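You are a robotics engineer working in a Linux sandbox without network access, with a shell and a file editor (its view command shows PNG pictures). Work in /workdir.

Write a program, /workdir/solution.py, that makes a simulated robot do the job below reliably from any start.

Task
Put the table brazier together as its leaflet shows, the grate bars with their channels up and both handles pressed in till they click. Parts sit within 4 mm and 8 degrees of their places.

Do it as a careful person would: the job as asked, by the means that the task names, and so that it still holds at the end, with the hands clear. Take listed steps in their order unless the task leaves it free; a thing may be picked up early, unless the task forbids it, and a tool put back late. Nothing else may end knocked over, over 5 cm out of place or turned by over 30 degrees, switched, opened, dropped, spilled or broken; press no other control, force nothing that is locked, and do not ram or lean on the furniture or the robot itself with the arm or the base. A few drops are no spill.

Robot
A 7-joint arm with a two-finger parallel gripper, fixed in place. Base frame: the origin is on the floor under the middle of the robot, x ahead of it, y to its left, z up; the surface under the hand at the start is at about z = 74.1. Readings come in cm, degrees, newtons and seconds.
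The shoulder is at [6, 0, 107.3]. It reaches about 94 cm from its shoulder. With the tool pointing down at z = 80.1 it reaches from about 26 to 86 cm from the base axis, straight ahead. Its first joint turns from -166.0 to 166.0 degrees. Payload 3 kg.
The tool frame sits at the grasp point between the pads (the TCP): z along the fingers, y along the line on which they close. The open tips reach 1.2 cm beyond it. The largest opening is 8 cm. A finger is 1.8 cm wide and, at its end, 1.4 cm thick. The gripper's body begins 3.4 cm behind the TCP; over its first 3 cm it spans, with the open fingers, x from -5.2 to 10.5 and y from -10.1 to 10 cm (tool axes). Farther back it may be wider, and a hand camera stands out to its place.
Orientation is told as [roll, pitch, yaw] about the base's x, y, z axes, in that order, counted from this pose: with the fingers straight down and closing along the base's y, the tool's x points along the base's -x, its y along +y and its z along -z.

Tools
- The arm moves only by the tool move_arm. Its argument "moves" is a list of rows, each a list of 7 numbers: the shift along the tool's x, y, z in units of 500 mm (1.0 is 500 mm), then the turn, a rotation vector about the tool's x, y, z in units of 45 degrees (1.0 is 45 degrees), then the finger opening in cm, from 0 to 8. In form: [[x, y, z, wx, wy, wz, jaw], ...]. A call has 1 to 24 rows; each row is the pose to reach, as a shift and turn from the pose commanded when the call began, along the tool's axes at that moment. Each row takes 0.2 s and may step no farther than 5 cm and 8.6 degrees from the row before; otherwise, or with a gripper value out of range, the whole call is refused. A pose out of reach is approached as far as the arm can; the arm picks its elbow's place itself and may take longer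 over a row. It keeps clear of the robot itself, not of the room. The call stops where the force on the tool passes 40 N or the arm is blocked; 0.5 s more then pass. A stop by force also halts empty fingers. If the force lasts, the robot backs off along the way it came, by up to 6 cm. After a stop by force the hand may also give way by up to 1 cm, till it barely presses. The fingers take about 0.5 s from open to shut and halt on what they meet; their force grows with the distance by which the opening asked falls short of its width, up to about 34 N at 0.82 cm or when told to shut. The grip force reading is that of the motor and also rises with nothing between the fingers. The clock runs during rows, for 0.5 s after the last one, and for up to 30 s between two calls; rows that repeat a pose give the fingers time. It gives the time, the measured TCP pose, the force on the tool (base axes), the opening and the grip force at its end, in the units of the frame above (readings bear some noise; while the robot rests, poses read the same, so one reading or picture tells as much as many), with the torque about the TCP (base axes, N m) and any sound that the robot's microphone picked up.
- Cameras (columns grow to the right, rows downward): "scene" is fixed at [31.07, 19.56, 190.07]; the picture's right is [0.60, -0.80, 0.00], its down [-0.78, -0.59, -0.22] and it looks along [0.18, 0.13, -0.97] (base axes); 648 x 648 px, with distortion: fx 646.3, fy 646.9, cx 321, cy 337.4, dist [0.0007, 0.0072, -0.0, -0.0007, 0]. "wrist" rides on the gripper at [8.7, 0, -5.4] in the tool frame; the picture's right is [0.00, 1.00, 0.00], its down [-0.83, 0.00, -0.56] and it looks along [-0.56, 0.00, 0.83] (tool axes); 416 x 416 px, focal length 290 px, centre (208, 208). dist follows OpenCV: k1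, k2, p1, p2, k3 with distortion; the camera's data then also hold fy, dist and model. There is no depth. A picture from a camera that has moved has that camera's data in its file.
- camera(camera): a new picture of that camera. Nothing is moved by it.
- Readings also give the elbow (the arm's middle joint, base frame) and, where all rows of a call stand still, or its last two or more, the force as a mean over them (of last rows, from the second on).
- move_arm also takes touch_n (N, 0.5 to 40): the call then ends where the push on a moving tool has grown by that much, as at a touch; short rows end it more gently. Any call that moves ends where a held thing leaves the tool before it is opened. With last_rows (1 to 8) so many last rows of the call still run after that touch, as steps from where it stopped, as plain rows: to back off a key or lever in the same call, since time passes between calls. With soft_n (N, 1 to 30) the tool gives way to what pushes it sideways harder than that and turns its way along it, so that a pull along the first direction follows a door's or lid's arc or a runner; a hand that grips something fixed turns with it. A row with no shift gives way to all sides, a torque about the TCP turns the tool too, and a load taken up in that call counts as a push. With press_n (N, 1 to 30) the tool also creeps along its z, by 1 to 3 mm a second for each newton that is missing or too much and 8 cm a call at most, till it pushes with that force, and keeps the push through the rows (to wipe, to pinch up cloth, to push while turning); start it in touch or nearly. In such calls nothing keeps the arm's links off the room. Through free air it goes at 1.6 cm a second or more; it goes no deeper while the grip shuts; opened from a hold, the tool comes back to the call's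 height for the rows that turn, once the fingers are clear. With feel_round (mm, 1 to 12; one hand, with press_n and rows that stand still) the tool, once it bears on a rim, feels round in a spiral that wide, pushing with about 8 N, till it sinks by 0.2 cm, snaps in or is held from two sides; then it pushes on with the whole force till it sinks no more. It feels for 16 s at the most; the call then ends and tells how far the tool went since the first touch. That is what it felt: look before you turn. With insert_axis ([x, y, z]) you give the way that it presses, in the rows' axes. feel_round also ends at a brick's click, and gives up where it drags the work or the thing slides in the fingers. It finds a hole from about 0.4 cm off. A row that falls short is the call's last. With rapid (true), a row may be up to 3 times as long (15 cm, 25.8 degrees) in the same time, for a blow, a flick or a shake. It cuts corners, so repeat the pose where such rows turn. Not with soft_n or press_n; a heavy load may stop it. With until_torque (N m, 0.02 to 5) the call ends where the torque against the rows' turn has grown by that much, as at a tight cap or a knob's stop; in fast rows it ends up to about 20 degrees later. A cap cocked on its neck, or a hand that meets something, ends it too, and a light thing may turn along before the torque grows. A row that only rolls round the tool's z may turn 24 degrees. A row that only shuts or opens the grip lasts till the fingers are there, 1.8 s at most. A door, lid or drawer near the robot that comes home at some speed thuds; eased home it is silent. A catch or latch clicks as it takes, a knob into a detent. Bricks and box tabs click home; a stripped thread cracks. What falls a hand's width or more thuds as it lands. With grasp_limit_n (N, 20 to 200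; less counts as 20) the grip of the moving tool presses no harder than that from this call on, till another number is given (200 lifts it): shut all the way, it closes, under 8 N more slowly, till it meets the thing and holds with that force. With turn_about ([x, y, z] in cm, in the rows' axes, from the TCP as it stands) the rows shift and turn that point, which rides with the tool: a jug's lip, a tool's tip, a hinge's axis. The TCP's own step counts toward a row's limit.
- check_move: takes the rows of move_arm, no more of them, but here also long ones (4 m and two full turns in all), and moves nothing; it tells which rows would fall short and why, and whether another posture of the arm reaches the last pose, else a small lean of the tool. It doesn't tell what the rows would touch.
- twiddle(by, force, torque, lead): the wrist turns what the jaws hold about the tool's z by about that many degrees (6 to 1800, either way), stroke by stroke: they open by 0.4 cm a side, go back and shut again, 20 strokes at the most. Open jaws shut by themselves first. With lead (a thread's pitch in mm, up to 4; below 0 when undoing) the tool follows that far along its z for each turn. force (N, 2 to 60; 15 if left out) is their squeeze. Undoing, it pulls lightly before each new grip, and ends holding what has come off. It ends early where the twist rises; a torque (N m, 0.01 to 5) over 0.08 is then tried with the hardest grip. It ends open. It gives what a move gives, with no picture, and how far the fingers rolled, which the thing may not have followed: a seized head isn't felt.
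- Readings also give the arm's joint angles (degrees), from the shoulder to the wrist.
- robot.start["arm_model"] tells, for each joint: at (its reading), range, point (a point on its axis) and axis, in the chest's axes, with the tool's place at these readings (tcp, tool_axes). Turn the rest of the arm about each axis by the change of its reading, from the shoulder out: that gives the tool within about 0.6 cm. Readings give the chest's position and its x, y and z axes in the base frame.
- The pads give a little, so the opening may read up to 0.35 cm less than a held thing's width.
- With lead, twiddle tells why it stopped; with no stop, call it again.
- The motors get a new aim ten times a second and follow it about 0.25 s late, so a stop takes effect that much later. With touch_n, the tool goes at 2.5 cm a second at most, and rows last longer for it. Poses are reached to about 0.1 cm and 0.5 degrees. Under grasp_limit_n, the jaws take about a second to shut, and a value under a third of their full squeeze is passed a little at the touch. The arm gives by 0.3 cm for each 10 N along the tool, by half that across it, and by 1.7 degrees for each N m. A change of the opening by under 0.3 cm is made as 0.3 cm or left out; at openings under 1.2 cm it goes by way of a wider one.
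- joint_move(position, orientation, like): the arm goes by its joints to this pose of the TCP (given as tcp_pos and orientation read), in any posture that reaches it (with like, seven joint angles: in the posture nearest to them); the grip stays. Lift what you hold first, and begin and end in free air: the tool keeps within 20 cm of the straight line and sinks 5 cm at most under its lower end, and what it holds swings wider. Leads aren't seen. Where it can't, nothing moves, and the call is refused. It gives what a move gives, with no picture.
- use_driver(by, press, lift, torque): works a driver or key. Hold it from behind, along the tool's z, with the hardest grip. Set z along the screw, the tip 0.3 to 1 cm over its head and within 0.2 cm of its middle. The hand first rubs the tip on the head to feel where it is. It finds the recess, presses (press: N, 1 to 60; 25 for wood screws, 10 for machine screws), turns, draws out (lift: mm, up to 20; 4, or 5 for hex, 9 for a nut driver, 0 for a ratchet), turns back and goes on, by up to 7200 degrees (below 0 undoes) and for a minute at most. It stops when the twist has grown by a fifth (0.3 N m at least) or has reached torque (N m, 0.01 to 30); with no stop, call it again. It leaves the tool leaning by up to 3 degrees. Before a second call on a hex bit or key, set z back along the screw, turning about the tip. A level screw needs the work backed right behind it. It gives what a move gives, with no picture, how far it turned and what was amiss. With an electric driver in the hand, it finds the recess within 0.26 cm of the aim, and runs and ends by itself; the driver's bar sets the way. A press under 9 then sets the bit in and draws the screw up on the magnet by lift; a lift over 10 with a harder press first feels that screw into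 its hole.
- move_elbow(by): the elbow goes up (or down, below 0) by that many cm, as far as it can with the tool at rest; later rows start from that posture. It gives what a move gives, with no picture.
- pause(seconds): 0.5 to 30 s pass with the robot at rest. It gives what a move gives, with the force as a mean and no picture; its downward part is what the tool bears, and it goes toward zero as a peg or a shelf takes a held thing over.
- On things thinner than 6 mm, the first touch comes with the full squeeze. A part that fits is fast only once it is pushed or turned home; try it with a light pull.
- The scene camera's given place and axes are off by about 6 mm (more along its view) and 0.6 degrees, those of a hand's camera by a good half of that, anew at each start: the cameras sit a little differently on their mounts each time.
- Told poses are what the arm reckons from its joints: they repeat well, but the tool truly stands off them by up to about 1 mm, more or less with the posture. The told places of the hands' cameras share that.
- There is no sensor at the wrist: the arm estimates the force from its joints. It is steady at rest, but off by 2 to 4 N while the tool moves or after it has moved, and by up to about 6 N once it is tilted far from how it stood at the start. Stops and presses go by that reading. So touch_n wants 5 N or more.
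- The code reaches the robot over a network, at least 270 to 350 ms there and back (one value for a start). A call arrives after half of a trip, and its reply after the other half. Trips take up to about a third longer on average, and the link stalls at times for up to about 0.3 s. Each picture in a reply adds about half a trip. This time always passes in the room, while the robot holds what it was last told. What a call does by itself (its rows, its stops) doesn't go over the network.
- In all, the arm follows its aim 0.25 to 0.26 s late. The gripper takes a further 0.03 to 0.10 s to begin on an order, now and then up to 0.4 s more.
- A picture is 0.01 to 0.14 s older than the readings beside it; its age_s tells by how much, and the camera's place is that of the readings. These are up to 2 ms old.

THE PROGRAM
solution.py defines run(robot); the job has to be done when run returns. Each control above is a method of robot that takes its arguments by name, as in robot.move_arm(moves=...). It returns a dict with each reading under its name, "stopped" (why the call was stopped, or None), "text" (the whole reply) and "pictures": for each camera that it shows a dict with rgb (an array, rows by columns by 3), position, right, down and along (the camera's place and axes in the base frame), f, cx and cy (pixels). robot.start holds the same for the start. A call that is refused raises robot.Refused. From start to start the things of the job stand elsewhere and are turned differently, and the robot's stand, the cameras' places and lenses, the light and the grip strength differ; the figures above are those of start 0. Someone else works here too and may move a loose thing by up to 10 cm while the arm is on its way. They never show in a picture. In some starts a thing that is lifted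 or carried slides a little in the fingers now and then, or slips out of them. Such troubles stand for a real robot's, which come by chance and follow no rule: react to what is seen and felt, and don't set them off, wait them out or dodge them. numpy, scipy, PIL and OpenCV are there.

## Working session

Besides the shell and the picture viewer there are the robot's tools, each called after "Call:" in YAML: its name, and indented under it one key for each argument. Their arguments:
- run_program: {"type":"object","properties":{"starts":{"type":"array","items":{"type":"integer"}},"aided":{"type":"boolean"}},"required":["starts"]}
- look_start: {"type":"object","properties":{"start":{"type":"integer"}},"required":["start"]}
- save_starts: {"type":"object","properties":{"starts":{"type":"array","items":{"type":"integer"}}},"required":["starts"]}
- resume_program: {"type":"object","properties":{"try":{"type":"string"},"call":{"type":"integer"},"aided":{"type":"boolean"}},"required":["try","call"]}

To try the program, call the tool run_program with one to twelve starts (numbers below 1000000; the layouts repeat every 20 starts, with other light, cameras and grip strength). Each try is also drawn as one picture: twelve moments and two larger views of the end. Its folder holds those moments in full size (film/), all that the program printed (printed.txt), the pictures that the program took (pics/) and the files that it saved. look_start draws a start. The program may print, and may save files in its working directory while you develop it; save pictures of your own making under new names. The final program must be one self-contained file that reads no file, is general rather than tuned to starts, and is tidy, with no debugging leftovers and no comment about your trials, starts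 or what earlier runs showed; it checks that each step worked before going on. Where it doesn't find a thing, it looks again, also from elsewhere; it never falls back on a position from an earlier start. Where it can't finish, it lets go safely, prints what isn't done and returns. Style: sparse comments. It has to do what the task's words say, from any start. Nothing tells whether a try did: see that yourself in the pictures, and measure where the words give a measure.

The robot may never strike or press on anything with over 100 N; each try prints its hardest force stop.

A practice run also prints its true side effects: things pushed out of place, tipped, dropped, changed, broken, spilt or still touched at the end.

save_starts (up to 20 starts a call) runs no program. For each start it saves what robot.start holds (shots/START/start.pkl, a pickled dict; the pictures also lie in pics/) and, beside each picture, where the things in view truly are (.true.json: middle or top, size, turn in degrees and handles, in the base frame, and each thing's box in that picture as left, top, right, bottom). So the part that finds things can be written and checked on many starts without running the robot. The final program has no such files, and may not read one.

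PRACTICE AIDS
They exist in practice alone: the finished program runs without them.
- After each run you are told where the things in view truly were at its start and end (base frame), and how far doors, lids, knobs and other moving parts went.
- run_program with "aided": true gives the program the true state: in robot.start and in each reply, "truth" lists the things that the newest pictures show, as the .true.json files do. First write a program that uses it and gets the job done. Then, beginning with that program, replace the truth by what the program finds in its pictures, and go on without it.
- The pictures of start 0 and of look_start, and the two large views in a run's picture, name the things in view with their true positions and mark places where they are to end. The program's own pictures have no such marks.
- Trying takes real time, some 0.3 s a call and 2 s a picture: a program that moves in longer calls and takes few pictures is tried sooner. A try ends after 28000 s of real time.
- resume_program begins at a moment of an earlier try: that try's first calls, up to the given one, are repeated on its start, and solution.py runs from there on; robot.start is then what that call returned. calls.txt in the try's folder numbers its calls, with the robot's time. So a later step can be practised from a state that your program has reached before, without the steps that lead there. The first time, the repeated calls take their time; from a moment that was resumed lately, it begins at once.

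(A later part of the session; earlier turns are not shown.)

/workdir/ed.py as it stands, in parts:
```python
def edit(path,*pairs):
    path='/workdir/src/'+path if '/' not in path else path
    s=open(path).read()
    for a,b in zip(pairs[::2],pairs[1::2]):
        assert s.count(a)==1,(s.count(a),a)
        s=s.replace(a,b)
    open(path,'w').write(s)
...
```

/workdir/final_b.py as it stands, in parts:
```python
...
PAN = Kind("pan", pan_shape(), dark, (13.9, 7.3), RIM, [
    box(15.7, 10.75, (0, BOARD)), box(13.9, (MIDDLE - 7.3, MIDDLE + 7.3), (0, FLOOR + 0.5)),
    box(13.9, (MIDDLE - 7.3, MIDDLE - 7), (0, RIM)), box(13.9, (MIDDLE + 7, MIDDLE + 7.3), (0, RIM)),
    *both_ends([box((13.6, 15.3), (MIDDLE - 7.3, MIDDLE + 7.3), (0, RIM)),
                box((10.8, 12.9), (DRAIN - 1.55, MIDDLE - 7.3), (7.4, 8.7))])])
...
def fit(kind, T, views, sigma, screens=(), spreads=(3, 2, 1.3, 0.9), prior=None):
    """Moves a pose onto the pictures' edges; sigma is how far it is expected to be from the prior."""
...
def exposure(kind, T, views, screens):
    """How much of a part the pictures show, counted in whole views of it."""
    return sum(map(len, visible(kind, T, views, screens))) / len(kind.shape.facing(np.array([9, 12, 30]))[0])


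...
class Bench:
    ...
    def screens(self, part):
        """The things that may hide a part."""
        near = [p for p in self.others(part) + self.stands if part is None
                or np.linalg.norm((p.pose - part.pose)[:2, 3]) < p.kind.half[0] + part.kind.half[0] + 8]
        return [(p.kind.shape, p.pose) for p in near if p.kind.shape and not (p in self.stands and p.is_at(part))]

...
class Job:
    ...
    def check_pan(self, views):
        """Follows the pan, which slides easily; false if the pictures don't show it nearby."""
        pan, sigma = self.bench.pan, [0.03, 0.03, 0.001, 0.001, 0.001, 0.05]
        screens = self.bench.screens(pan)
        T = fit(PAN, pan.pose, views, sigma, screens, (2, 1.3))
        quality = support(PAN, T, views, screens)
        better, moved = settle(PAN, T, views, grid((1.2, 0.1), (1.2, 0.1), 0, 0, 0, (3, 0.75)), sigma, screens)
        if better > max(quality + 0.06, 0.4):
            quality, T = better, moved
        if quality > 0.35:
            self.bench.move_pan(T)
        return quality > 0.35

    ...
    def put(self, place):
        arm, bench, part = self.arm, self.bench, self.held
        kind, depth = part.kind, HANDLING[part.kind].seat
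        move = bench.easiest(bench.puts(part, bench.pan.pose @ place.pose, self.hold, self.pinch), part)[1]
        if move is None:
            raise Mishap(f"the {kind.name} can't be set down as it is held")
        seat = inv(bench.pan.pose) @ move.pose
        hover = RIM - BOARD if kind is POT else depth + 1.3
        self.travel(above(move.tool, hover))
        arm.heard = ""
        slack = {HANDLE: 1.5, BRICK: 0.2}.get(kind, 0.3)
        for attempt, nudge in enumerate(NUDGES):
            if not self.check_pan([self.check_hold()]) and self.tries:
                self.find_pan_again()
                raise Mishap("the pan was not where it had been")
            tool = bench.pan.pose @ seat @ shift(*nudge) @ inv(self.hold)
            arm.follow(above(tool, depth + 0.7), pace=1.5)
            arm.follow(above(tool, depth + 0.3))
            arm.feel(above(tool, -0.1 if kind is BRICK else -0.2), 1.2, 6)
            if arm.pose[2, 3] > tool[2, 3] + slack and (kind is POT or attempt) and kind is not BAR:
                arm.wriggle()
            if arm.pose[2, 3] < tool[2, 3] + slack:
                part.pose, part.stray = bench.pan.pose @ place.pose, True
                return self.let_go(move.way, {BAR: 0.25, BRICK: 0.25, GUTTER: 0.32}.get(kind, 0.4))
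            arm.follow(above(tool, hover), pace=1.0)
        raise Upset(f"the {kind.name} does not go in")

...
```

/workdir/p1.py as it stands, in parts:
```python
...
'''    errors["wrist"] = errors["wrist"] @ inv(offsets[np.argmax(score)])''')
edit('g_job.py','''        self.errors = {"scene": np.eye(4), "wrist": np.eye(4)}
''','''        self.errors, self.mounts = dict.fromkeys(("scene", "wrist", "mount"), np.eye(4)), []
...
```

View /workdir/v/b.png

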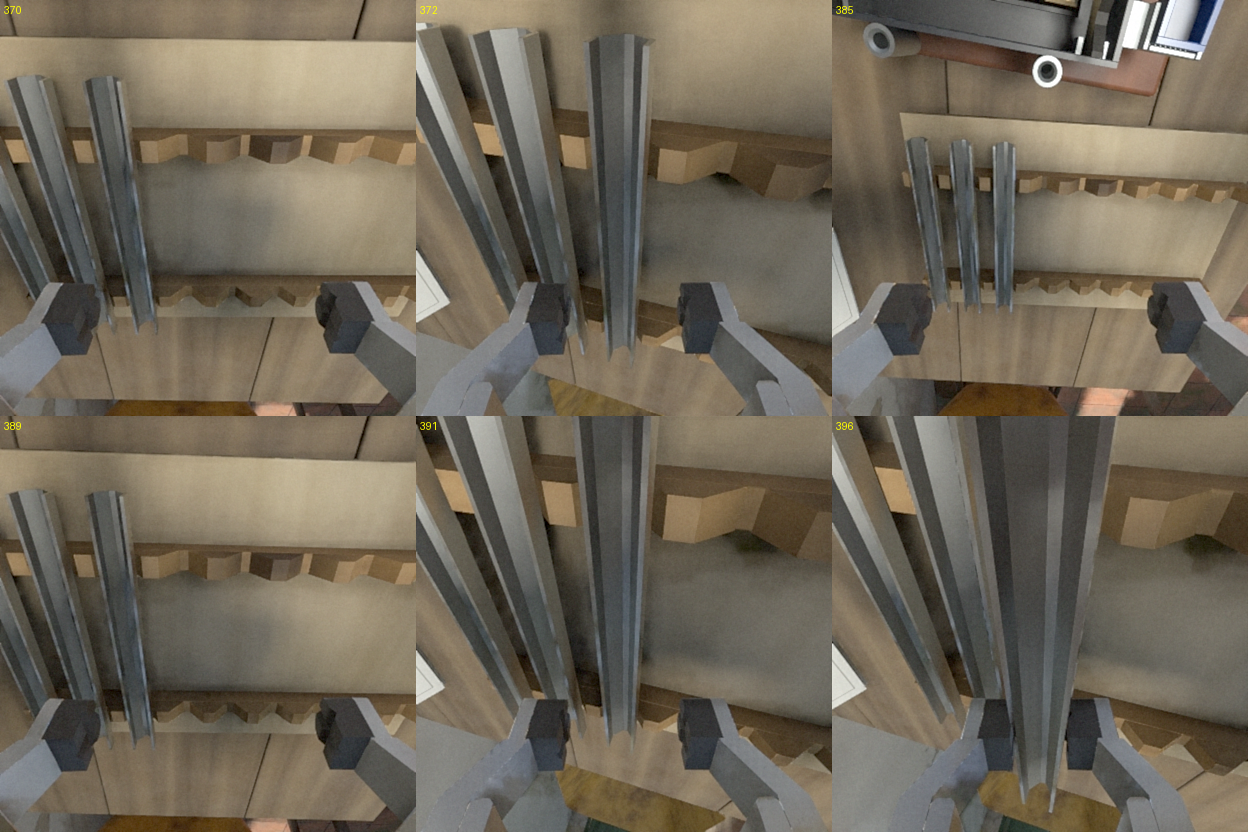

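View /workdir/v/a.png

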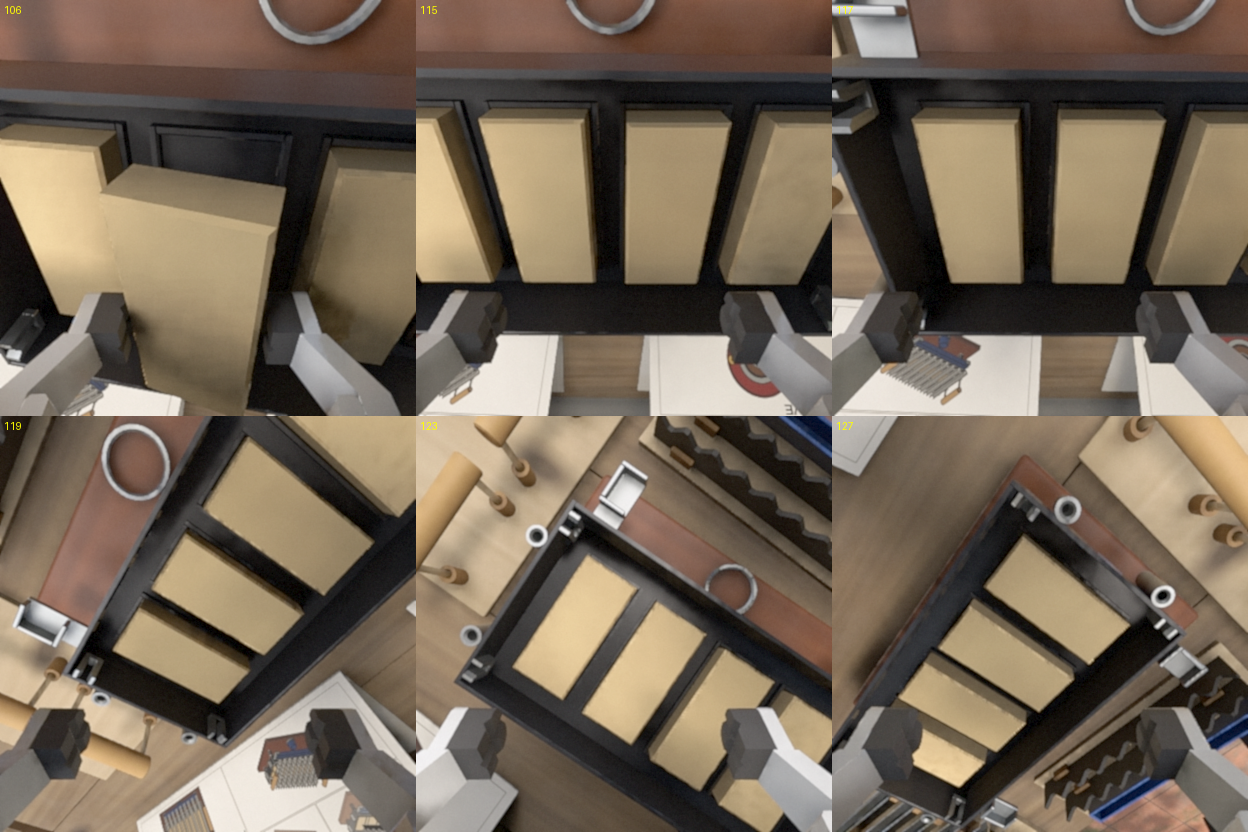

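```bash
cd /workdir && cat > p2.py <<'EOF'
from ed import edit
edit('g_job.py','''false if the pictures don't show it nearby."""''','''false if the pictures ought to show it nearby and don't."""''',
'''        screens = self.bench.screens(pan)
        T = fit(PAN''','''        screens = self.bench.screens(pan)
        if exposure(PAN, pan.pose, views, screens) < 0.08:
            return True
        T = fit(PAN''','the pan was not where it had been','the pan may have moved')
EOF
python3 p2.py && python3 build.py final && cp solution.py final_c.py && rm -rf src_v10 && cp -r src src_v10 && awk 'length>120' solution.py; diff final_b.py final_c.py
```

```text
2200 lines
1794c1794
<         """Follows the pan, which slides easily; false if the pictures don't show it nearby."""
---
>         """Follows the pan, which slides easily; false if the pictures ought to show it nearby and don't."""
1796a1797,1798
>         if exposure(PAN, pan.pose, views, screens) < 0.08:
>             return True
2051c2053
<                 raise Mishap("the pan was not where it had been")
---
>                 raise Mishap("the pan may have moved")
```

Call:
run_program:
  starts: [6408,92729,310,455131,7772,18953,264614,3335]

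```text
start 6408: the program ran to its end; ended at 1010 s after 490 calls; force stops 0; side effects: none; picture: runs/060_start6408/film.png
truly, at the start (base frame, cm): brazier pan middle [65.9, 24.3, 79.0], turned -85.0 degrees; grate bar middle [44.9, 56.2, 76.9], turned -5.0 degrees; grate bar middle [48.3, 55.9, 76.9], turned -5.0 degrees; grate bar middle [51.7, 55.6, 76.9], turned -5.0 degrees; grate bar middle [55.1, 55.4, 76.9], turned -5.0 degrees; grate bar middle [58.5, 55.1, 76.9], turned -5.0 degrees; grate bar middle [61.8, 54.8, 76.9], turned -5.0 degrees; grate bar middle [65.2, 54.5, 76.9], turned -5.0 degrees; grate bar middle [68.6, 54.3, 76.9], turned -5.0 degrees; grate bar middle [72.0, 54.0, 76.9], turned -5.0 degrees; grate comb middle [45.9, 20.2, 76.7], turned -84.0 degrees; grate comb middle [49.7, 20.6, 76.7], turned -84.0 degrees; grease gutter middle [40.9, 22.7, 75.9], turned 99.0 degrees; small firebrick middle [48.8, -16.8, 76.0], turned 133.0 degrees; small firebrick middle [60.3, -16.6, 76.0], turned 8.0 degrees; small firebrick middle [67.4, -11.1, 76.0], turned 1.0 degrees
truly, at the end (base frame, cm): brazier pan middle [65.9, 24.3, 79.0], turned -85.0 degrees; grate bar middle [68.3, 12.5, 85.3], turned -85.0 degrees; grate bar middle [68.1, 15.5, 85.3], turned -85.0 degrees; grate bar middle [67.7, 18.5, 85.3], turned -85.0 degrees; grate bar middle [67.4, 21.5, 85.3], turned -85.0 degrees; grate bar middle [67.1, 24.5, 85.3], turned -85.0 degrees; grate bar middle [66.8, 27.5, 85.3], turned -85.0 degrees; grate bar middle [66.6, 30.4, 85.3], turned -85.0 degrees; grate bar middle [66.4, 33.4, 85.3], turned -85.0 degrees; grate bar middle [66.1, 36.5, 85.3], turned -85.0 degrees; grate comb middle [74.1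, 25.2, 83.9], turned -85.0 degrees; grate comb middle [62.3, 24.0, 83.9], turned -84.0 degrees; grease gutter middle [58.0, 23.5, 82.8], turned 95.0 degrees; small firebrick middle [67.3, 33.8, 81.0], turned 95.0 degrees; small firebrick middle [69.0, 15.2, 81.0], turned -85.0 degrees; small firebrick middle [67.9, 27.7, 81.0], turned -85.0 degrees
the brazier is assembled

start 92729: the program ran to its end; ended at 969 s after 478 calls; force stops 0; side effects: none; picture: runs/060_start92729/film.png
truly, at the start (base frame, cm): brazier pan middle [66.1, -5.7, 79.6], turned -97.0 degrees; grate bar middle [56.3, 29.9, 77.5], turned -14.0 degrees; grate bar middle [59.6, 29.1, 77.5], turned -14.0 degrees; grate bar middle [62.9, 28.3, 77.5], turned -14.0 degrees; grate bar middle [66.2, 27.5, 77.5], turned -14.0 degrees; grate bar middle [69.6, 26.7, 77.5], turned -14.0 degrees; grate bar middle [72.9, 25.9, 77.5], turned -14.0 degrees; grate bar middle [76.2, 25.1, 77.5], turned -14.0 degrees; grate bar middle [79.5, 24.3, 77.5], turned -14.0 degrees; grate bar middle [82.8, 23.5, 77.5], turned -14.0 degrees; grate comb middle [49.0, -3.7, 77.3], turned -97.0 degrees; grate comb middle [52.8, -4.2, 77.3], turned -97.0 degrees; grease gutter middle [41.7, -2.5, 76.0], turned 84.0 degrees; small firebrick middle [42.6, -36.5, 76.6], turned -61.0 degrees; small firebrick middle [52.3, -36.8, 76.6], turned -7.0 degrees; small firebrick middle [59.8, -37.7, 76.6], turned -7.0 degrees
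truly, at the end (base frame, cm): brazier pan middle [66.2, -5.7, 79.6], turned -97.0 degrees; grate bar middle [66.0, -17.7, 85.9], turned -97.0 degrees; grate bar middle [66.3, -14.7, 85.9], turned -97.0 degrees; grate bar middle [66.7, -11.7, 85.9], turned -97.0 degrees; grate bar middle [67.0, -8.7, 85.9], turned -97.0 degrees; grate bar middle [67.4, -5.8, 85.9], turned -97.0 degrees; grate bar middle [67.7, -2.8, 85.9], turned -97.0 degrees; grate bar middle [68.1, 0.2, 85.9], turned -97.0 degrees; grate bar middle [68.5, 3.2, 85.9], turned -97.0 degrees; grate bar middle [68.7, 6.2, 85.9], turned -97.0 degrees; grate comb middle [74.3, -6.5, 84.5], turned -97.0 degrees; grate comb middle [62.6, -5.2, 84.5], turned -97.0 degrees; grease gutter middle [58.3, -4.7, 83.4], turned 83.0 degrees; small firebrick middle [69.5, 3.4, 81.6], turned -97.0 degrees; small firebrick middle [67.3, -15.2, 81.6], turned -97.0 degrees; small firebrick middle [68.8, -2.8, 81.6], turned -97.0 degrees
the brazier is assembled

start 310: the program ran to its end; ended at 1014 s after 490 calls; force stops 0; side effects: none; picture: runs/060_start310/film.png
truly, at the start (base frame, cm): brazier pan middle [64.0, 0.3, 78.2], turned -96.0 degrees; grate bar middle [52.6, 34.6, 76.1], turned -15.0 degrees; grate bar middle [55.9, 33.8, 76.1], turned -15.0 degrees; grate bar middle [59.2, 32.9, 76.1], turned -15.0 degrees; grate bar middle [62.5, 32.1, 76.1], turned -15.0 degrees; grate bar middle [65.8, 31.2, 76.1], turned -15.0 degrees; grate bar middle [69.1, 30.4, 76.1], turned -15.0 degrees; grate bar middle [72.4, 29.5, 76.1], turned -15.0 degrees; grate bar middle [75.7, 28.7, 76.1], turned -15.0 degrees; grate bar middle [78.9, 27.8, 76.1], turned -15.0 degrees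; grate comb middle [46.4, 2.9, 75.9], turned -97.0 degrees; grate comb middle [50.2, 2.4, 75.9], turned -97.0 degrees; grease gutter middle [42.0, 3.4, 75.0], turned -97.0 degrees; small firebrick middle [40.3, -34.5, 75.1], turned -20.0 degrees; small firebrick middle [49.3, -34.3, 75.1], turned -13.0 degrees; small firebrick middle [58.1, -34.3, 75.1], turned -2.0 degrees
truly, at the end (base frame, cm): brazier pan middle [64.0, 0.3, 78.2], turned -96.0 degrees; grate bar middle [64.2, -11.7, 84.5], turned -95.0 degrees; grate bar middle [64.4, -8.7, 84.5], turned -96.0 degrees; grate bar middle [64.6, -5.7, 84.5], turned -96.0 degrees; grate bar middle [65.0, -2.8, 84.5], turned -96.0 degrees; grate bar middle [65.3, 0.2, 84.5], turned -96.0 degrees; grate bar middle [65.6, 3.2, 84.5], turned -96.0 degrees; grate bar middle [65.8, 6.2, 84.5], turned -96.0 degrees; grate bar middle [66.1, 9.2, 84.5], turned -96.0 degrees; grate bar middle [66.5, 12.2, 84.5], turned -96.0 degrees; grate comb middle [72.2, -0.4, 83.1], turned -96.0 degrees; grate comb middle [60.5, 0.7, 83.1], turned -96.0 degrees; grease gutter middle [56.2, 1.1, 81.9], turned -96.0 degrees; small firebrick middle [67.2, 9.4, 80.1], turned -96.0 degrees; small firebrick middle [65.4, -9.2, 80.1], turned -96.0 degrees; small firebrick middle [66.6, 3.2, 80.1], turned -96.0 degrees
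trying again: the part slipped out of the fingers
the brazier is assembled

start 455131: the program ran to its end; ended at 971 s after 460 calls; force stops 0; side effects: none; picture: runs/060_start455131/film.png
truly, at the start (base frame, cm): brazier pan middle [67.3, 12.9, 78.6], turned -90.0 degrees; grate bar middle [44.4, 42.2, 76.5], turned 10.0 degrees; grate bar middle [47.7, 42.8, 76.5], turned 10.0 degrees; grate bar middle [51.1, 43.4, 76.5], turned 10.0 degrees; grate bar middle [54.4, 44.0, 76.5], turned 10.0 degrees; grate bar middle [57.8, 44.7, 76.5], turned 10.0 degrees; grate bar middle [61.1, 45.3, 76.5], turned 10.0 degrees; grate bar middle [64.4, 45.9, 76.5], turned 10.0 degrees; grate bar middle [67.8, 46.5, 76.5], turned 10.0 degrees; grate bar middle [71.1, 47.1, 76.5], turned 10.0 degrees; grate comb middle [46.0, 12.0, 76.3], turned -88.0 degrees; grate comb middle [49.8, 12.2, 76.3], turned -88.0 degrees; grease gutter middle [41.6, 11.8, 75.5], turned -88.0 degrees; small firebrick middle [47.7, -17.8, 75.6], turned -76.0 degrees; small firebrick middle [63.6, -18.6, 75.6], turned 28.0 degrees; small firebrick middle [46.6, -28.1, 75.4], turned -82.0 degrees
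truly, at the end (base frame, cm): brazier pan middle [67.3, 12.9, 78.6], turned -90.0 degrees; grate bar middle [68.6, 1.0, 84.9], turned -90.0 degrees; grate bar middle [68.6, 4.0, 84.9], turned -90.0 degrees; grate bar middle [68.5, 7.0, 84.9], turned -90.0 degrees; grate bar middle [68.6, 10.0, 84.9], turned -90.0 degrees; grate bar middle [68.5, 13.0, 84.9], turned -90.0 degrees; grate bar middle [68.6, 16.0, 84.9], turned -90.0 degrees; grate bar middle [68.6, 19.0, 84.9], turned -90.0 degrees; grate bar middle [68.6, 22.0, 84.9], turned -90.0 degrees; grate bar middle [68.6, 25.0, 84.9], turned -90.0 degrees; grate comb middle [75.5, 13.0, 83.5], turned -90.0 degrees; grate comb middle [63.7, 13.0, 83.5], turned -90.0 degrees; grease gutter middle [59.3, 13.0, 82.4], turned -90.0 degrees; small firebrick middle [69.6, 22.3, 80.6], turned -90.0 degrees; small firebrick middle [69.5, 3.6, 80.6], turned -90.0 degrees; small firebrick middle [69.5, 9.8, 80.6], turned -90.0 degrees
the brazier is assembled

start 7772: the program ran to its end; ended at 990 s after 491 calls; force stops 0; side effects: none; picture: runs/060_start7772/film.png
truly, at the start (base frame, cm): brazier pan middle [58.4, 28.3, 78.4], turned -86.0 degrees; grate bar middle [33.9, 58.7, 76.3], turned 4.0 degrees; grate bar middle [37.3, 58.9, 76.3], turned 4.0 degrees; grate bar middle [40.7, 59.2, 76.3], turned 4.0 degrees; grate bar middle [44.1, 59.4, 76.3], turned 4.0 degrees; grate bar middle [47.4, 59.6, 76.3], turned 4.0 degrees; grate bar middle [50.8, 59.9, 76.3], turned 4.0 degrees; grate bar middle [54.2, 60.1, 76.3], turned 4.0 degrees; grate bar middle [57.6, 60.3, 76.3], turned 4.0 degrees; grate bar middle [61.0, 60.6, 76.3], turned 4.0 degrees; grate comb middle [39.6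, 27.1, 76.1], turned -81.0 degrees; grate comb middle [43.4, 27.7, 76.1], turned -81.0 degrees; grease gutter middle [35.3, 26.5, 75.3], turned -81.0 degrees; small firebrick middle [40.0, -8.6, 75.3], turned -7.0 degrees; small firebrick middle [51.7, -8.1, 75.4], turned 7.0 degrees; small firebrick middle [59.2, -7.2, 75.4], turned 7.0 degrees
truly, at the end (base frame, cm): brazier pan middle [58.5, 28.4, 78.4], turned -86.0 degrees; grate bar middle [60.6, 16.6, 84.7], turned -86.0 degrees; grate bar middle [60.4, 19.5, 84.7], turned -86.0 degrees; grate bar middle [60.1, 22.5, 84.7], turned -86.0 degrees; grate bar middle [59.9, 25.5, 84.7], turned -86.0 degrees; grate bar middle [59.6, 28.5, 84.7], turned -86.0 degrees; grate bar middle [59.4, 31.5, 84.7], turned -86.0 degrees; grate bar middle [59.2, 34.5, 84.7], turned -86.0 degrees; grate bar middle [59.0, 37.5, 84.7], turned -86.0 degrees; grate bar middle [58.7, 40.5, 84.7], turned -86.0 degrees; grate comb middle [66.6, 29.1, 83.3], turned -86.0 degrees; grate comb middle [54.8, 28.2, 83.3], turned -86.0 degrees; grease gutter middle [50.5, 27.8, 82.2], turned -86.0 degrees; small firebrick middle [61.4, 19.2, 80.4], turned -86.0 degrees; small firebrick middle [60.0, 37.9, 80.4], turned -86.0 degrees; small firebrick middle [60.4, 31.7, 80.4], turned -86.0 degrees
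trying again: the part slipped out of the fingers
the brazier is assembled

start 18953: the program ran to its end; ended at 925 s after 470 calls; force stops 1, the hardest at 40 N; side effects: none; picture: runs/060_start18953/film.png
truly, at the start (base frame, cm): brazier pan middle [65.2, 3.9, 79.6], turned -91.0 degrees; grate bar middle [44.0, 36.1, 77.5], turned -7.0 degrees; grate bar middle [47.4, 35.6, 77.5], turned -7.0 degrees; grate bar middle [50.8, 35.2, 77.5], turned -7.0 degrees; grate bar middle [54.1, 34.7, 77.5], turned -7.0 degrees; grate bar middle [57.5, 34.3, 77.5], turned -7.0 degrees; grate bar middle [60.9, 33.9, 77.5], turned -7.0 degrees; grate bar middle [64.3, 33.4, 77.5], turned -7.0 degrees; grate bar middle [67.6, 33.0, 77.5], turned -7.0 degrees; grate bar middle [71.0, 32.5, 77.5], turned -7.0 degrees; grate comb middle [47.4, 3.6, 77.3], turned -91.0 degrees; grate comb middle [51.2, 3.5, 77.3], turned -91.0 degrees; grease gutter middle [43.0, 3.7, 76.4], turned -91.0 degrees; small firebrick middle [46.6, -35.8, 76.5], turned -3.0 degrees; small firebrick middle [54.9, -35.7, 76.5], turned 168.0 degrees; small firebrick middle [62.8, -31.4, 76.5], turned -3.0 degrees
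truly, at the end (base frame, cm): brazier pan middle [65.2, 3.9, 79.6], turned -90.0 degrees; grate bar middle [66.4, -8.0, 85.9], turned -90.0 degrees; grate bar middle [66.3, -5.1, 85.9], turned -91.0 degrees; grate bar middle [66.3, -2.1, 85.9], turned -90.0 degrees; grate bar middle [66.3, 0.9, 85.9], turned -90.0 degrees; grate bar middle [66.5, 3.9, 85.9], turned -91.0 degrees; grate bar middle [66.5, 6.9, 85.9], turned -91.0 degrees; grate bar middle [66.5, 9.9, 85.9], turned -90.0 degrees; grate bar middle [66.5, 13.0, 85.9], turned -90.0 degrees; grate bar middle [66.5, 16.0, 85.9], turned -91.0 degrees; grate comb middle [73.4, 3.9, 84.5], turned -91.0 degrees; grate comb middle [61.5, 4.0, 84.5], turned -90.0 degrees; grease gutter middle [57.2, 4.0, 83.3], turned -91.0 degrees; small firebrick middle [67.5, 13.2, 81.5], turned -90.0 degrees; small firebrick middle [67.3, -5.5, 81.5], turned 90.0 degrees; small firebrick middle [67.5, 7.0, 81.5], turned -90.0 degrees
the brazier is assembled

start 264614: the program ran to its end; ended at 1132 s after 540 calls; force stops 0; side effects: none; picture: runs/060_start264614/film.png
truly, at the start (base frame, cm): brazier pan middle [72.3, 25.8, 78.6], turned -86.0 degrees; grate bar middle [46.2, 58.2, 76.5], turned -2.0 degrees; grate bar middle [49.6, 58.2, 76.5], turned -2.0 degrees; grate bar middle [53.0, 58.1, 76.5], turned -2.0 degrees; grate bar middle [56.4, 58.0, 76.5], turned -2.0 degrees; grate bar middle [59.8, 57.9, 76.5], turned -2.0 degrees; grate bar middle [63.2, 57.8, 76.5], turned -2.0 degrees; grate bar middle [66.6, 57.7, 76.5], turned -2.0 degrees; grate bar middle [70.0, 57.6, 76.5], turned -2.0 degrees; grate bar middle [73.4, 57.5, 76.5], turned -2.0 degrees; grate comb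 middle [52.1, 25.1, 76.3], turned -88.0 degrees; grate comb middle [55.9, 25.3, 76.3], turned -88.0 degrees; grease gutter middle [47.7, 25.0, 75.5], turned -88.0 degrees; small firebrick middle [52.9, -13.6, 75.6], turned 143.0 degrees; small firebrick middle [61.6, -6.8, 75.6], turned 4.0 degrees; small firebrick middle [69.2, -6.2, 75.6], turned 4.0 degrees
truly, at the end (base frame, cm): brazier pan middle [72.4, 25.8, 78.6], turned -86.0 degrees; grate bar middle [74.5, 14.0, 84.9], turned -86.0 degrees; grate bar middle [74.2, 17.0, 84.9], turned -86.0 degrees; grate bar middle [74.1, 20.0, 84.9], turned -86.0 degrees; grate bar middle [73.8, 23.0, 84.9], turned -86.0 degrees; grate bar middle [73.6, 26.0, 84.9], turned -86.0 degrees; grate bar middle [73.5, 29.0, 84.9], turned -86.0 degrees; grate bar middle [73.3, 31.9, 84.9], turned -86.0 degrees; grate bar middle [72.9, 34.9, 84.9], turned -86.0 degrees; grate bar middle [72.8, 38.0, 84.9], turned -86.0 degrees; grate comb middle [80.5, 26.5, 83.5], turned -86.0 degrees; grate comb middle [68.8, 25.6, 83.5], turned -86.0 degrees; grease gutter middle [64.5, 25.3, 82.4], turned -86.0 degrees; small firebrick middle [74.0, 35.3, 80.6], turned 94.0 degrees; small firebrick middle [75.3, 16.6, 80.6], turned -86.0 degrees; small firebrick middle [74.5, 29.1, 80.6], turned -86.0 degrees
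trying again: the part slipped out of the fingers
trying again: the fingers did not get round the firebrick
trying again: the part slipped out of the fingers
the brazier is assembled

start 3335: the program ran to its end; ended at 979 s after 467 calls; force stops 0; side effects: none; picture: runs/060_start3335/film.png
truly, at the start (base frame, cm): brazier pan middle [63.2, 3.5, 79.9], turned -92.0 degrees; grate bar middle [52.8, 36.6, 77.8], turned 1.0 degrees; grate bar middle [56.2, 36.7, 77.8], turned 1.0 degrees; grate bar middle [59.6, 36.7, 77.8], turned 1.0 degrees; grate bar middle [63.0, 36.7, 77.8], turned 1.0 degrees; grate bar middle [66.4, 36.8, 77.8], turned 1.0 degrees; grate bar middle [69.8, 36.8, 77.8], turned 1.0 degrees; grate bar middle [73.2, 36.8, 77.8], turned 1.0 degrees; grate bar middle [76.6, 36.9, 77.8], turned 1.0 degrees; grate bar middle [80.0, 36.9, 77.8], turned 1.0 degrees; grate comb middle [45.3, 6.3, 77.6], turned -94.0 degrees; grate comb middle [49.1, 6.0, 77.6], turned -94.0 degrees; grease gutter middle [40.9, 6.6, 76.7], turned -94.0 degrees; small firebrick middle [42.2, -24.5, 76.8], turned -102.0 degrees; small firebrick middle [51.0, -34.7, 76.8], turned 177.0 degrees; small firebrick middle [58.9, -28.6, 76.8], turned -2.0 degrees
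truly, at the end (base frame, cm): brazier pan middle [63.3, 3.5, 79.9], turned -92.0 degrees; grate bar middle [64.1, -8.5, 86.2], turned -92.0 degrees; grate bar middle [64.2, -5.5, 86.2], turned -92.0 degrees; grate bar middle [64.3, -2.5, 86.2], turned -92.0 degrees; grate bar middle [64.3, 0.5, 86.2], turned -92.0 degrees; grate bar middle [64.6, 3.5, 86.2], turned -92.0 degrees; grate bar middle [64.6, 6.5, 86.2], turned -92.0 degrees; grate bar middle [64.8, 9.5, 86.2], turned -92.0 degrees; grate bar middle [64.9, 12.5, 86.2], turned -92.0 degrees; grate bar middle [65.0, 15.5, 86.2], turned -92.0 degrees; grate comb middle [71.5, 3.3, 84.8], turned -92.0 degrees; grate comb middle [59.7, 3.7, 84.8], turned -92.0 degrees; grease gutter middle [55.4, 3.8, 83.6], turned -92.0 degrees; small firebrick middle [65.7, 6.6, 81.8], turned -92.0 degrees; small firebrick middle [65.9, 12.8, 81.8], turned 88.0 degrees; small firebrick middle [65.1, -5.9, 81.8], turned -92.0 degrees
the brazier is assembled
```

Call:
run_program:
  starts: [51436,8817,902758,4279,67320,135741,2962,740083]

```text
start 51436: the program ran to its end; ended at 1026 s after 477 calls; force stops 0; side effects: none; picture: runs/061_start51436/film.png
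truly, at the start (base frame, cm): brazier pan middle [57.5, -39.5, 79.8], turned -129.0 degrees; grate bar middle [62.9, -4.1, 77.7], turned -43.0 degrees; grate bar middle [65.4, -6.4, 77.7], turned -43.0 degrees; grate bar middle [67.9, -8.7, 77.7], turned -43.0 degrees; grate bar middle [70.4, -11.0, 77.7], turned -43.0 degrees; grate bar middle [72.8, -13.3, 77.7], turned -43.0 degrees; grate bar middle [75.3, -15.7, 77.7], turned -43.0 degrees; grate bar middle [77.8, -18.0, 77.7], turned -43.0 degrees; grate bar middle [80.3, -20.3, 77.7], turned -43.0 degrees; grate bar middle [82.8, -22.6, 77.7], turned -43.0 degrees; grate comb middle [43.9, -26.4, 77.5], turned -128.0 degrees; grate comb middle [46.9, -28.7, 77.5], turned -128.0 degrees; grease gutter middle [40.4, -23.7, 76.6], turned -128.0 degrees; small firebrick middle [18.8, -51.6, 76.6], turned -90.0 degrees; small firebrick middle [27.6, -62.3, 76.7], turned 133.0 degrees; small firebrick middle [31.7, -66.5, 76.7], turned -49.0 degrees
truly, at the end (base frame, cm): brazier pan middle [57.6, -39.5, 79.8], turned -129.0 degrees; grate bar middle [51.2, -49.7, 86.1], turned -129.0 degrees; grate bar middle [53.0, -47.3, 86.1], turned -129.0 degrees; grate bar middle [54.9, -44.9, 86.1], turned -129.0 degrees; grate bar middle [56.8, -42.6, 86.1], turned -129.0 degrees; grate bar middle [58.6, -40.3, 86.1], turned -129.0 degrees; grate bar middle [60.5, -37.9, 86.1], turned -129.0 degrees; grate bar middle [62.4, -35.6, 86.1], turned -129.0 degrees; grate bar middle [64.3, -33.3, 86.1], turned -129.0 degrees; grate bar middle [66.1, -30.8, 86.1], turned -129.0 degrees; grate comb middle [64.1, -44.6, 84.7], turned -129.0 degrees; grate comb middle [54.8, -37.2, 84.7], turned -129.0 degrees; grease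 gutter middle [51.4, -34.5, 83.5], turned -129.0 degrees; small firebrick middle [65.3, -33.7, 81.7], turned -129.0 degrees; small firebrick middle [61.3, -38.5, 81.7], turned 51.0 degrees; small firebrick middle [57.4, -43.4, 81.7], turned -128.0 degrees
the brazier is assembled

start 8817: the program ran to its end; ended at 939 s after 465 calls; force stops 0; side effects: none; picture: runs/061_start8817/film.png
truly, at the start (base frame, cm): brazier pan middle [66.7, 3.4, 79.0], turned -89.0 degrees; grate bar middle [44.7, 31.3, 76.9], turned 3.0 degrees; grate bar middle [48.1, 31.5, 76.9], turned 3.0 degrees; grate bar middle [51.5, 31.7, 76.9], turned 3.0 degrees; grate bar middle [54.9, 31.9, 76.9], turned 3.0 degrees; grate bar middle [58.3, 32.1, 76.9], turned 3.0 degrees; grate bar middle [61.7, 32.3, 76.9], turned 3.0 degrees; grate bar middle [65.1, 32.5, 76.9], turned 3.0 degrees; grate bar middle [68.5, 32.7, 76.9], turned 3.0 degrees; grate bar middle [71.9, 32.9, 76.9], turned 3.0 degrees; grate comb middle [48.4, 1.1, 76.7], turned -90.0 degrees; grate comb middle [52.2, 1.1, 76.7], turned -90.0 degrees; grease gutter middle [44.0, 1.1, 75.8], turned -90.0 degrees; small firebrick middle [54.0, -36.7, 75.9], turned 19.0 degrees; small firebrick middle [61.2, -34.3, 75.9], turned 19.0 degrees; small firebrick middle [68.4, -31.9, 75.9], turned 19.0 degrees
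truly, at the end (base frame, cm): brazier pan middle [66.8, 3.4, 79.0], turned -89.0 degrees; grate bar middle [68.2, -8.5, 85.3], turned -89.0 degrees; grate bar middle [68.2, -5.5, 85.3], turned -89.0 degrees; grate bar middle [68.1, -2.5, 85.3], turned -89.0 degrees; grate bar middle [68.1, 0.5, 85.3], turned -89.0 degrees; grate bar middle [68.0, 3.5, 85.3], turned -89.0 degrees; grate bar middle [67.9, 6.5, 85.3], turned -89.0 degrees; grate bar middle [67.8, 9.5, 85.3], turned -89.0 degrees; grate bar middle [67.8, 12.5, 85.3], turned -89.0 degrees; grate bar middle [67.8, 15.5, 85.3], turned -89.0 degrees; grate comb middle [74.9, 3.6, 83.9], turned -89.0 degrees; grate comb middle [63.1, 3.4, 83.9], turned -89.0 degrees; grease gutter middle [58.8, 3.2, 82.7], turned -89.0 degrees; small firebrick middle [68.8, 12.8, 80.9], turned 91.0 degrees; small firebrick middle [69.1, -5.9, 80.9], turned -89.0 degrees; small firebrick middle [68.9, 6.6, 80.9], turned -89.0 degrees
the brazier is assembled

start 902758: the program ran to its end; ended at 971 s after 490 calls; force stops 0; side effects: none; picture: runs/061_start902758/film.png
truly, at the start (base frame, cm): brazier pan middle [69.1, 14.4, 78.1], turned -97.0 degrees; grate bar middle [49.7, 47.3, 76.0], turned -2.0 degrees; grate bar middle [53.1, 47.2, 76.0], turned -2.0 degrees; grate bar middle [56.5, 47.1, 76.0], turned -2.0 degrees; grate bar middle [59.9, 47.0, 76.0], turned -2.0 degrees; grate bar middle [63.3, 46.9, 76.0], turned -2.0 degrees; grate bar middle [66.7, 46.8, 76.0], turned -2.0 degrees; grate bar middle [70.1, 46.7, 76.0], turned -2.0 degrees; grate bar middle [73.5, 46.6, 76.0], turned -2.0 degrees; grate bar middle [76.9, 46.5, 76.0], turned -2.0 degrees; grate comb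 middle [49.8, 19.7, 75.8], turned -97.0 degrees; grate comb middle [53.6, 19.3, 75.8], turned -97.0 degrees; grease gutter middle [45.5, 20.3, 74.9], turned -97.0 degrees; small firebrick middle [46.2, -13.5, 75.0], turned -116.0 degrees; small firebrick middle [55.4, -17.4, 75.0], turned -4.0 degrees; small firebrick middle [62.3, -24.0, 75.0], turned 169.0 degrees
truly, at the end (base frame, cm): brazier pan middle [69.2, 14.4, 78.1], turned -97.0 degrees; grate bar middle [68.9, 2.4, 84.4], turned -97.0 degrees; grate bar middle [69.4, 5.4, 84.4], turned -97.0 degrees; grate bar middle [69.7, 8.4, 84.4], turned -97.0 degrees; grate bar middle [70.1, 11.3, 84.4], turned -97.0 degrees; grate bar middle [70.4, 14.3, 84.4], turned -97.0 degrees; grate bar middle [70.7, 17.3, 84.4], turned -97.0 degrees; grate bar middle [71.2, 20.3, 84.4], turned -97.0 degrees; grate bar middle [71.6, 23.3, 84.4], turned -97.0 degrees; grate bar middle [71.9, 26.3, 84.4], turned -97.0 degrees; grate comb middle [77.2, 13.5, 83.0], turned -97.0 degrees; grate comb middle [65.6, 14.9, 83.0], turned -97.0 degrees; grease gutter middle [61.3, 15.4, 81.8], turned -97.0 degrees; small firebrick middle [71.8, 17.3, 80.0], turned -97.0 degrees; small firebrick middle [72.5, 23.4, 80.0], turned -97.0 degrees; small firebrick middle [70.3, 4.8, 80.0], turned 83.0 degrees
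trying again: the part slipped out of the fingers
the brazier is assembled

start 4279: the program ran to its end; ended at 931 s after 465 calls; force stops 0; side effects: none; picture: runs/061_start4279/film.png
truly, at the start (base frame, cm): brazier pan middle [70.1, -3.5, 78.6], turned -94.0 degrees; grate bar middle [52.6, 29.3, 76.5], turned -10.0 degrees; grate bar middle [56.0, 28.8, 76.5], turned -10.0 degrees; grate bar middle [59.3, 28.2, 76.5], turned -10.0 degrees; grate bar middle [62.7, 27.6, 76.5], turned -10.0 degrees; grate bar middle [66.0, 27.0, 76.5], turned -10.0 degrees; grate bar middle [69.4, 26.5, 76.5], turned -10.0 degrees; grate bar middle [72.7, 25.9, 76.5], turned -10.0 degrees; grate bar middle [76.1, 25.3, 76.5], turned -10.0 degrees; grate bar middle [79.4, 24.7, 76.5], turned -10.0 degrees; grate comb middle [46.4, -1.3, 76.3], turned -97.0 degrees; grate comb middle [50.2, -1.8, 76.3], turned -97.0 degrees; grease gutter middle [42.0, -0.8, 75.4], turned -97.0 degrees; small firebrick middle [43.0, -34.2, 75.5], turned -4.0 degrees; small firebrick middle [50.6, -34.7, 75.5], turned -4.0 degrees; small firebrick middle [58.2, -35.2, 75.5], turned -4.0 degrees
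truly, at the end (base frame, cm): brazier pan middle [70.2, -3.5, 78.6], turned -94.0 degrees; grate bar middle [70.6, -15.5, 84.9], turned -94.0 degrees; grate bar middle [70.8, -12.5, 84.9], turned -94.0 degrees; grate bar middle [71.0, -9.5, 84.9], turned -94.0 degrees; grate bar middle [71.2, -6.5, 84.9], turned -94.0 degrees; grate bar middle [71.5, -3.5, 84.9], turned -94.0 degrees; grate bar middle [71.5, -0.5, 84.9], turned -94.0 degrees; grate bar middle [71.8, 2.4, 84.9], turned -94.0 degrees; grate bar middle [72.0, 5.4, 84.9], turned -94.0 degrees; grate bar middle [72.1, 8.5, 84.9], turned -94.0 degrees; grate comb middle [78.3, -4.0, 83.5], turned -94.0 degrees; grate comb middle [66.5, -3.2, 83.5], turned -94.0 degrees; grease gutter middle [62.2, -3.0, 82.3], turned -94.0 degrees; small firebrick middle [73.0, 5.7, 80.5], turned -94.0 degrees; small firebrick middle [71.8, -13.0, 80.5], turned -94.0 degrees; small firebrick middle [72.6, -0.5, 80.5], turned -94.0 degrees
trying again: the grease pot is not where it was
the brazier is assembled

start 67320: the program ran to its end; ended at 948 s after 472 calls; force stops 2, the hardest at 51 N; side effects: none; picture: runs/061_start67320/film.png
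truly, at the start (base frame, cm): brazier pan middle [55.5, 39.6, 79.4], turned -48.0 degrees; grate bar middle [20.6, 48.5, 77.3], turned 54.0 degrees; grate bar middle [22.6, 51.2, 77.3], turned 54.0 degrees; grate bar middle [24.6, 54.0, 77.3], turned 54.0 degrees; grate bar middle [26.6, 56.7, 77.3], turned 54.0 degrees; grate bar middle [28.6, 59.5, 77.3], turned 54.0 degrees; grate bar middle [30.6, 62.3, 77.3], turned 54.0 degrees; grate bar middle [32.6, 65.0, 77.3], turned 54.0 degrees; grate bar middle [34.6, 67.8, 77.3], turned 54.0 degrees; grate bar middle [36.6, 70.5, 77.3], turned 54.0 degrees; grate comb middle [41.5, 27.0, 77.1], turned -51.0 degrees; grate comb middle [44.4, 29.4, 77.1], turned -51.0 degrees; grease gutter middle [38.1, 24.2, 76.3], turned -51.0 degrees; small firebrick middle [66.3, -3.3, 76.3], turned -121.0 degrees; small firebrick middle [68.7, 8.0, 76.4], turned 42.0 degrees; small firebrick middle [74.3, 13.1, 76.4], turned 42.0 degrees
truly, at the end (base frame, cm): brazier pan middle [55.5, 39.7, 79.4], turned -48.0 degrees; grate bar middle [64.4, 31.7, 85.7], turned -48.0 degrees; grate bar middle [62.4, 33.9, 85.7], turned -48.0 degrees; grate bar middle [60.4, 36.1, 85.7], turned -48.0 degrees; grate bar middle [58.4, 38.3, 85.7], turned -48.0 degrees; grate bar middle [56.4, 40.6, 85.7], turned -48.0 degrees; grate bar middle [54.4, 42.8, 85.7], turned -48.0 degrees; grate bar middle [52.4, 45.0, 85.7], turned -48.0 degrees; grate bar middle [50.3, 47.3, 85.7], turned -48.0 degrees; grate bar middle [48.3, 49.4, 85.7], turned -48.0 degrees; grate comb middle [61.5, 45.2, 84.3], turned -48.0 degrees; grate comb middle [52.8, 37.3, 84.3], turned -48.0 degrees; grease gutter middle [49.6, 34.3, 83.2], turned -48.0 degrees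; small firebrick middle [50.9, 48.1, 81.4], turned -48.0 degrees; small firebrick middle [63.4, 34.2, 81.4], turned -48.0 degrees; small firebrick middle [55.1, 43.6, 81.4], turned -48.0 degrees
the brazier is assembled

start 135741: the program ran to its end; ended at 1087 s after 524 calls; force stops 0; side effects: none; picture: runs/061_start135741/film.png
truly, at the start (base frame, cm): brazier pan middle [73.6, 15.0, 79.7], turned -94.0 degrees; grate bar middle [55.8, 51.7, 77.6], turned -14.0 degrees; grate bar middle [59.1, 50.8, 77.6], turned -14.0 degrees; grate bar middle [62.4, 50.0, 77.6], turned -14.0 degrees; grate bar middle [65.7, 49.2, 77.6], turned -14.0 degrees; grate bar middle [69.0, 48.3, 77.6], turned -14.0 degrees; grate bar middle [72.3, 47.5, 77.6], turned -14.0 degrees; grate bar middle [75.6, 46.7, 77.6], turned -14.0 degrees; grate bar middle [78.9, 45.8, 77.6], turned -14.0 degrees; grate bar middle [82.2, 45.0, 77.6], turned -14.0 degrees; grate comb middle [55.6, 17.4, 77.4], turned -93.0 degrees; grate comb middle [59.4, 17.1, 77.4], turned -93.0 degrees; grease gutter middle [51.2, 17.6, 76.6], turned -93.0 degrees; small firebrick middle [52.1, -15.3, 76.7], turned -104.0 degrees; small firebrick middle [60.4, -21.6, 76.7], turned -7.0 degrees; small firebrick middle [68.0, -22.5, 76.7], turned -7.0 degrees
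truly, at the end (base frame, cm): brazier pan middle [73.7, 15.1, 79.7], turned -94.0 degrees; grate bar middle [74.1, 3.1, 86.0], turned -94.0 degrees; grate bar middle [74.3, 6.1, 86.0], turned -94.0 degrees; grate bar middle [74.4, 9.1, 86.0], turned -94.0 degrees; grate bar middle [74.7, 12.1, 86.0], turned -94.0 degrees; grate bar middle [75.0, 15.0, 86.0], turned -94.0 degrees; grate bar middle [75.0, 18.0, 86.0], turned -94.0 degrees; grate bar middle [75.3, 21.0, 86.0], turned -94.0 degrees; grate bar middle [75.5, 24.0, 86.0], turned -94.0 degrees; grate bar middle [75.7, 27.0, 86.0], turned -94.0 degrees; grate comb middle [81.8, 14.5, 84.6], turned -94.0 degrees; grate comb middle [70.0, 15.4, 84.6], turned -94.0 degrees; grease gutter middle [65.8, 15.7, 83.5], turned -94.0 degrees; small firebrick middle [76.1, 18.1, 81.7], turned -94.0 degrees; small firebrick middle [76.6, 24.2, 81.7], turned -94.0 degrees; small firebrick middle [75.3, 5.5, 81.7], turned -94.0 degrees
trying again: the grease pot is not where it was
the brazier is assembled

start 2962: the program ran to its end; ended at 963 s after 474 calls; force stops 1, the hardest at 40 N; side effects: none; picture: runs/061_start2962/film.png
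truly, at the start (base frame, cm): brazier pan middle [66.3, 18.7, 78.9], turned -83.0 degrees; grate bar middle [40.8, 49.0, 76.8], turned 1.0 degrees; grate bar middle [44.2, 49.1, 76.8], turned 1.0 degrees; grate bar middle [47.6, 49.1, 76.8], turned 1.0 degrees; grate bar middle [51.0, 49.2, 76.8], turned 1.0 degrees; grate bar middle [54.4, 49.3, 76.8], turned 1.0 degrees; grate bar middle [57.8, 49.4, 76.8], turned 1.0 degrees; grate bar middle [61.2, 49.4, 76.8], turned 1.0 degrees; grate bar middle [64.6, 49.5, 76.8], turned 1.0 degrees; grate bar middle [68.0, 49.6, 76.8], turned 1.0 degrees; grate comb middle [46.9, 15.9, 76.5], turned -86.0 degrees; grate comb middle [50.6, 16.2, 76.5], turned -86.0 degrees; grease gutter middle [42.5, 15.6, 75.7], turned -86.0 degrees; small firebrick middle [51.0, -15.3, 75.8], turned 6.0 degrees; small firebrick middle [58.5, -14.6, 75.8], turned 6.0 degrees; small firebrick middle [66.1, -13.8, 75.8], turned 6.0 degrees
truly, at the end (base frame, cm): brazier pan middle [66.3, 18.8, 78.9], turned -83.0 degrees; grate bar middle [69.1, 7.2, 85.2], turned -83.0 degrees; grate bar middle [68.7, 10.1, 85.2], turned -83.0 degrees; grate bar middle [68.2, 13.1, 85.2], turned -83.0 degrees; grate bar middle [67.9, 16.0, 85.2], turned -83.0 degrees; grate bar middle [67.5, 19.0, 85.2], turned -83.0 degrees; grate bar middle [67.2, 22.0, 85.2], turned -83.0 degrees; grate bar middle [66.8, 25.0, 85.2], turned -83.0 degrees; grate bar middle [66.4, 28.0, 85.2], turned -83.0 degrees; grate bar middle [66.0, 30.9, 85.2], turned -83.0 degrees; grate comb middle [74.4, 19.9, 83.7], turned -83.0 degrees; grate comb middle [62.7, 18.4, 83.7], turned -83.0 degrees; grease gutter middle [58.4, 17.9, 82.6], turned -83.0 degrees; small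 firebrick middle [67.4, 28.4, 80.8], turned -83.0 degrees; small firebrick middle [69.7, 9.8, 80.8], turned -83.0 degrees; small firebrick middle [68.2, 22.2, 80.8], turned -83.0 degrees
trying again: the part slipped out of the fingers
the brazier is assembled

start 740083: the program ran to its end; ended at 1205 s after 540 calls; force stops 0; side effects: none; picture: runs/061_start740083/film.png
truly, at the start (base frame, cm): brazier pan middle [71.9, 10.4, 78.4], turned -85.0 degrees; grate bar middle [49.8, 39.0, 76.3], turned 8.0 degrees; grate bar middle [53.2, 39.4, 76.3], turned 8.0 degrees; grate bar middle [56.5, 39.9, 76.3], turned 8.0 degrees; grate bar middle [59.9, 40.4, 76.3], turned 8.0 degrees; grate bar middle [63.3, 40.8, 76.3], turned 8.0 degrees; grate bar middle [66.6, 41.3, 76.3], turned 8.0 degrees; grate bar middle [70.0, 41.8, 76.3], turned 8.0 degrees; grate bar middle [73.4, 42.2, 76.3], turned 8.0 degrees; grate bar middle [76.7, 42.7, 76.3], turned 8.0 degrees; grate comb middle [52.1, 8.7, 76.1], turned -86.0 degrees; grate comb middle [55.9, 8.9, 76.1], turned -86.0 degrees; grease gutter middle [47.7, 8.4, 75.2], turned -86.0 degrees; small firebrick middle [56.9, -30.6, 75.3], turned -166.0 degrees; small firebrick middle [63.9, -23.9, 75.3], turned 4.0 degrees; small firebrick middle [77.2, -29.0, 75.3], turned -161.0 degrees
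truly, at the end (base frame, cm): brazier pan middle [72.0, 10.4, 78.4], turned -85.0 degrees; grate bar middle [74.4, -1.3, 84.7], turned -85.0 degrees; grate bar middle [74.0, 1.6, 84.7], turned -85.0 degrees; grate bar middle [73.8, 4.6, 84.7], turned -85.0 degrees; grate bar middle [73.5, 7.6, 84.7], turned -85.0 degrees; grate bar middle [73.3, 10.6, 84.7], turned -85.0 degrees; grate bar middle [73.0, 13.6, 84.7], turned -85.0 degrees; grate bar middle [72.8, 16.6, 84.7], turned -85.0 degrees; grate bar middle [72.4, 19.6, 84.7], turned -85.0 degrees; grate bar middle [72.2, 22.6, 84.7], turned -85.0 degrees; grate comb middle [80.2, 11.2, 83.3], turned -85.0 degrees; grate comb middle [68.4, 10.2, 83.3], turned -85.0 degrees; grease gutter middle [64.1, 9.7, 82.1], turned -85.0 degrees; small firebrick middle [73.5, 20.0, 80.3], turned 95.0 degrees; small firebrick middle [75.1, 1.3, 80.3], turned -85.0 degrees; small firebrick middle [74.0, 13.8, 80.3], turned 95.0 degrees
the brazier is assembled
```

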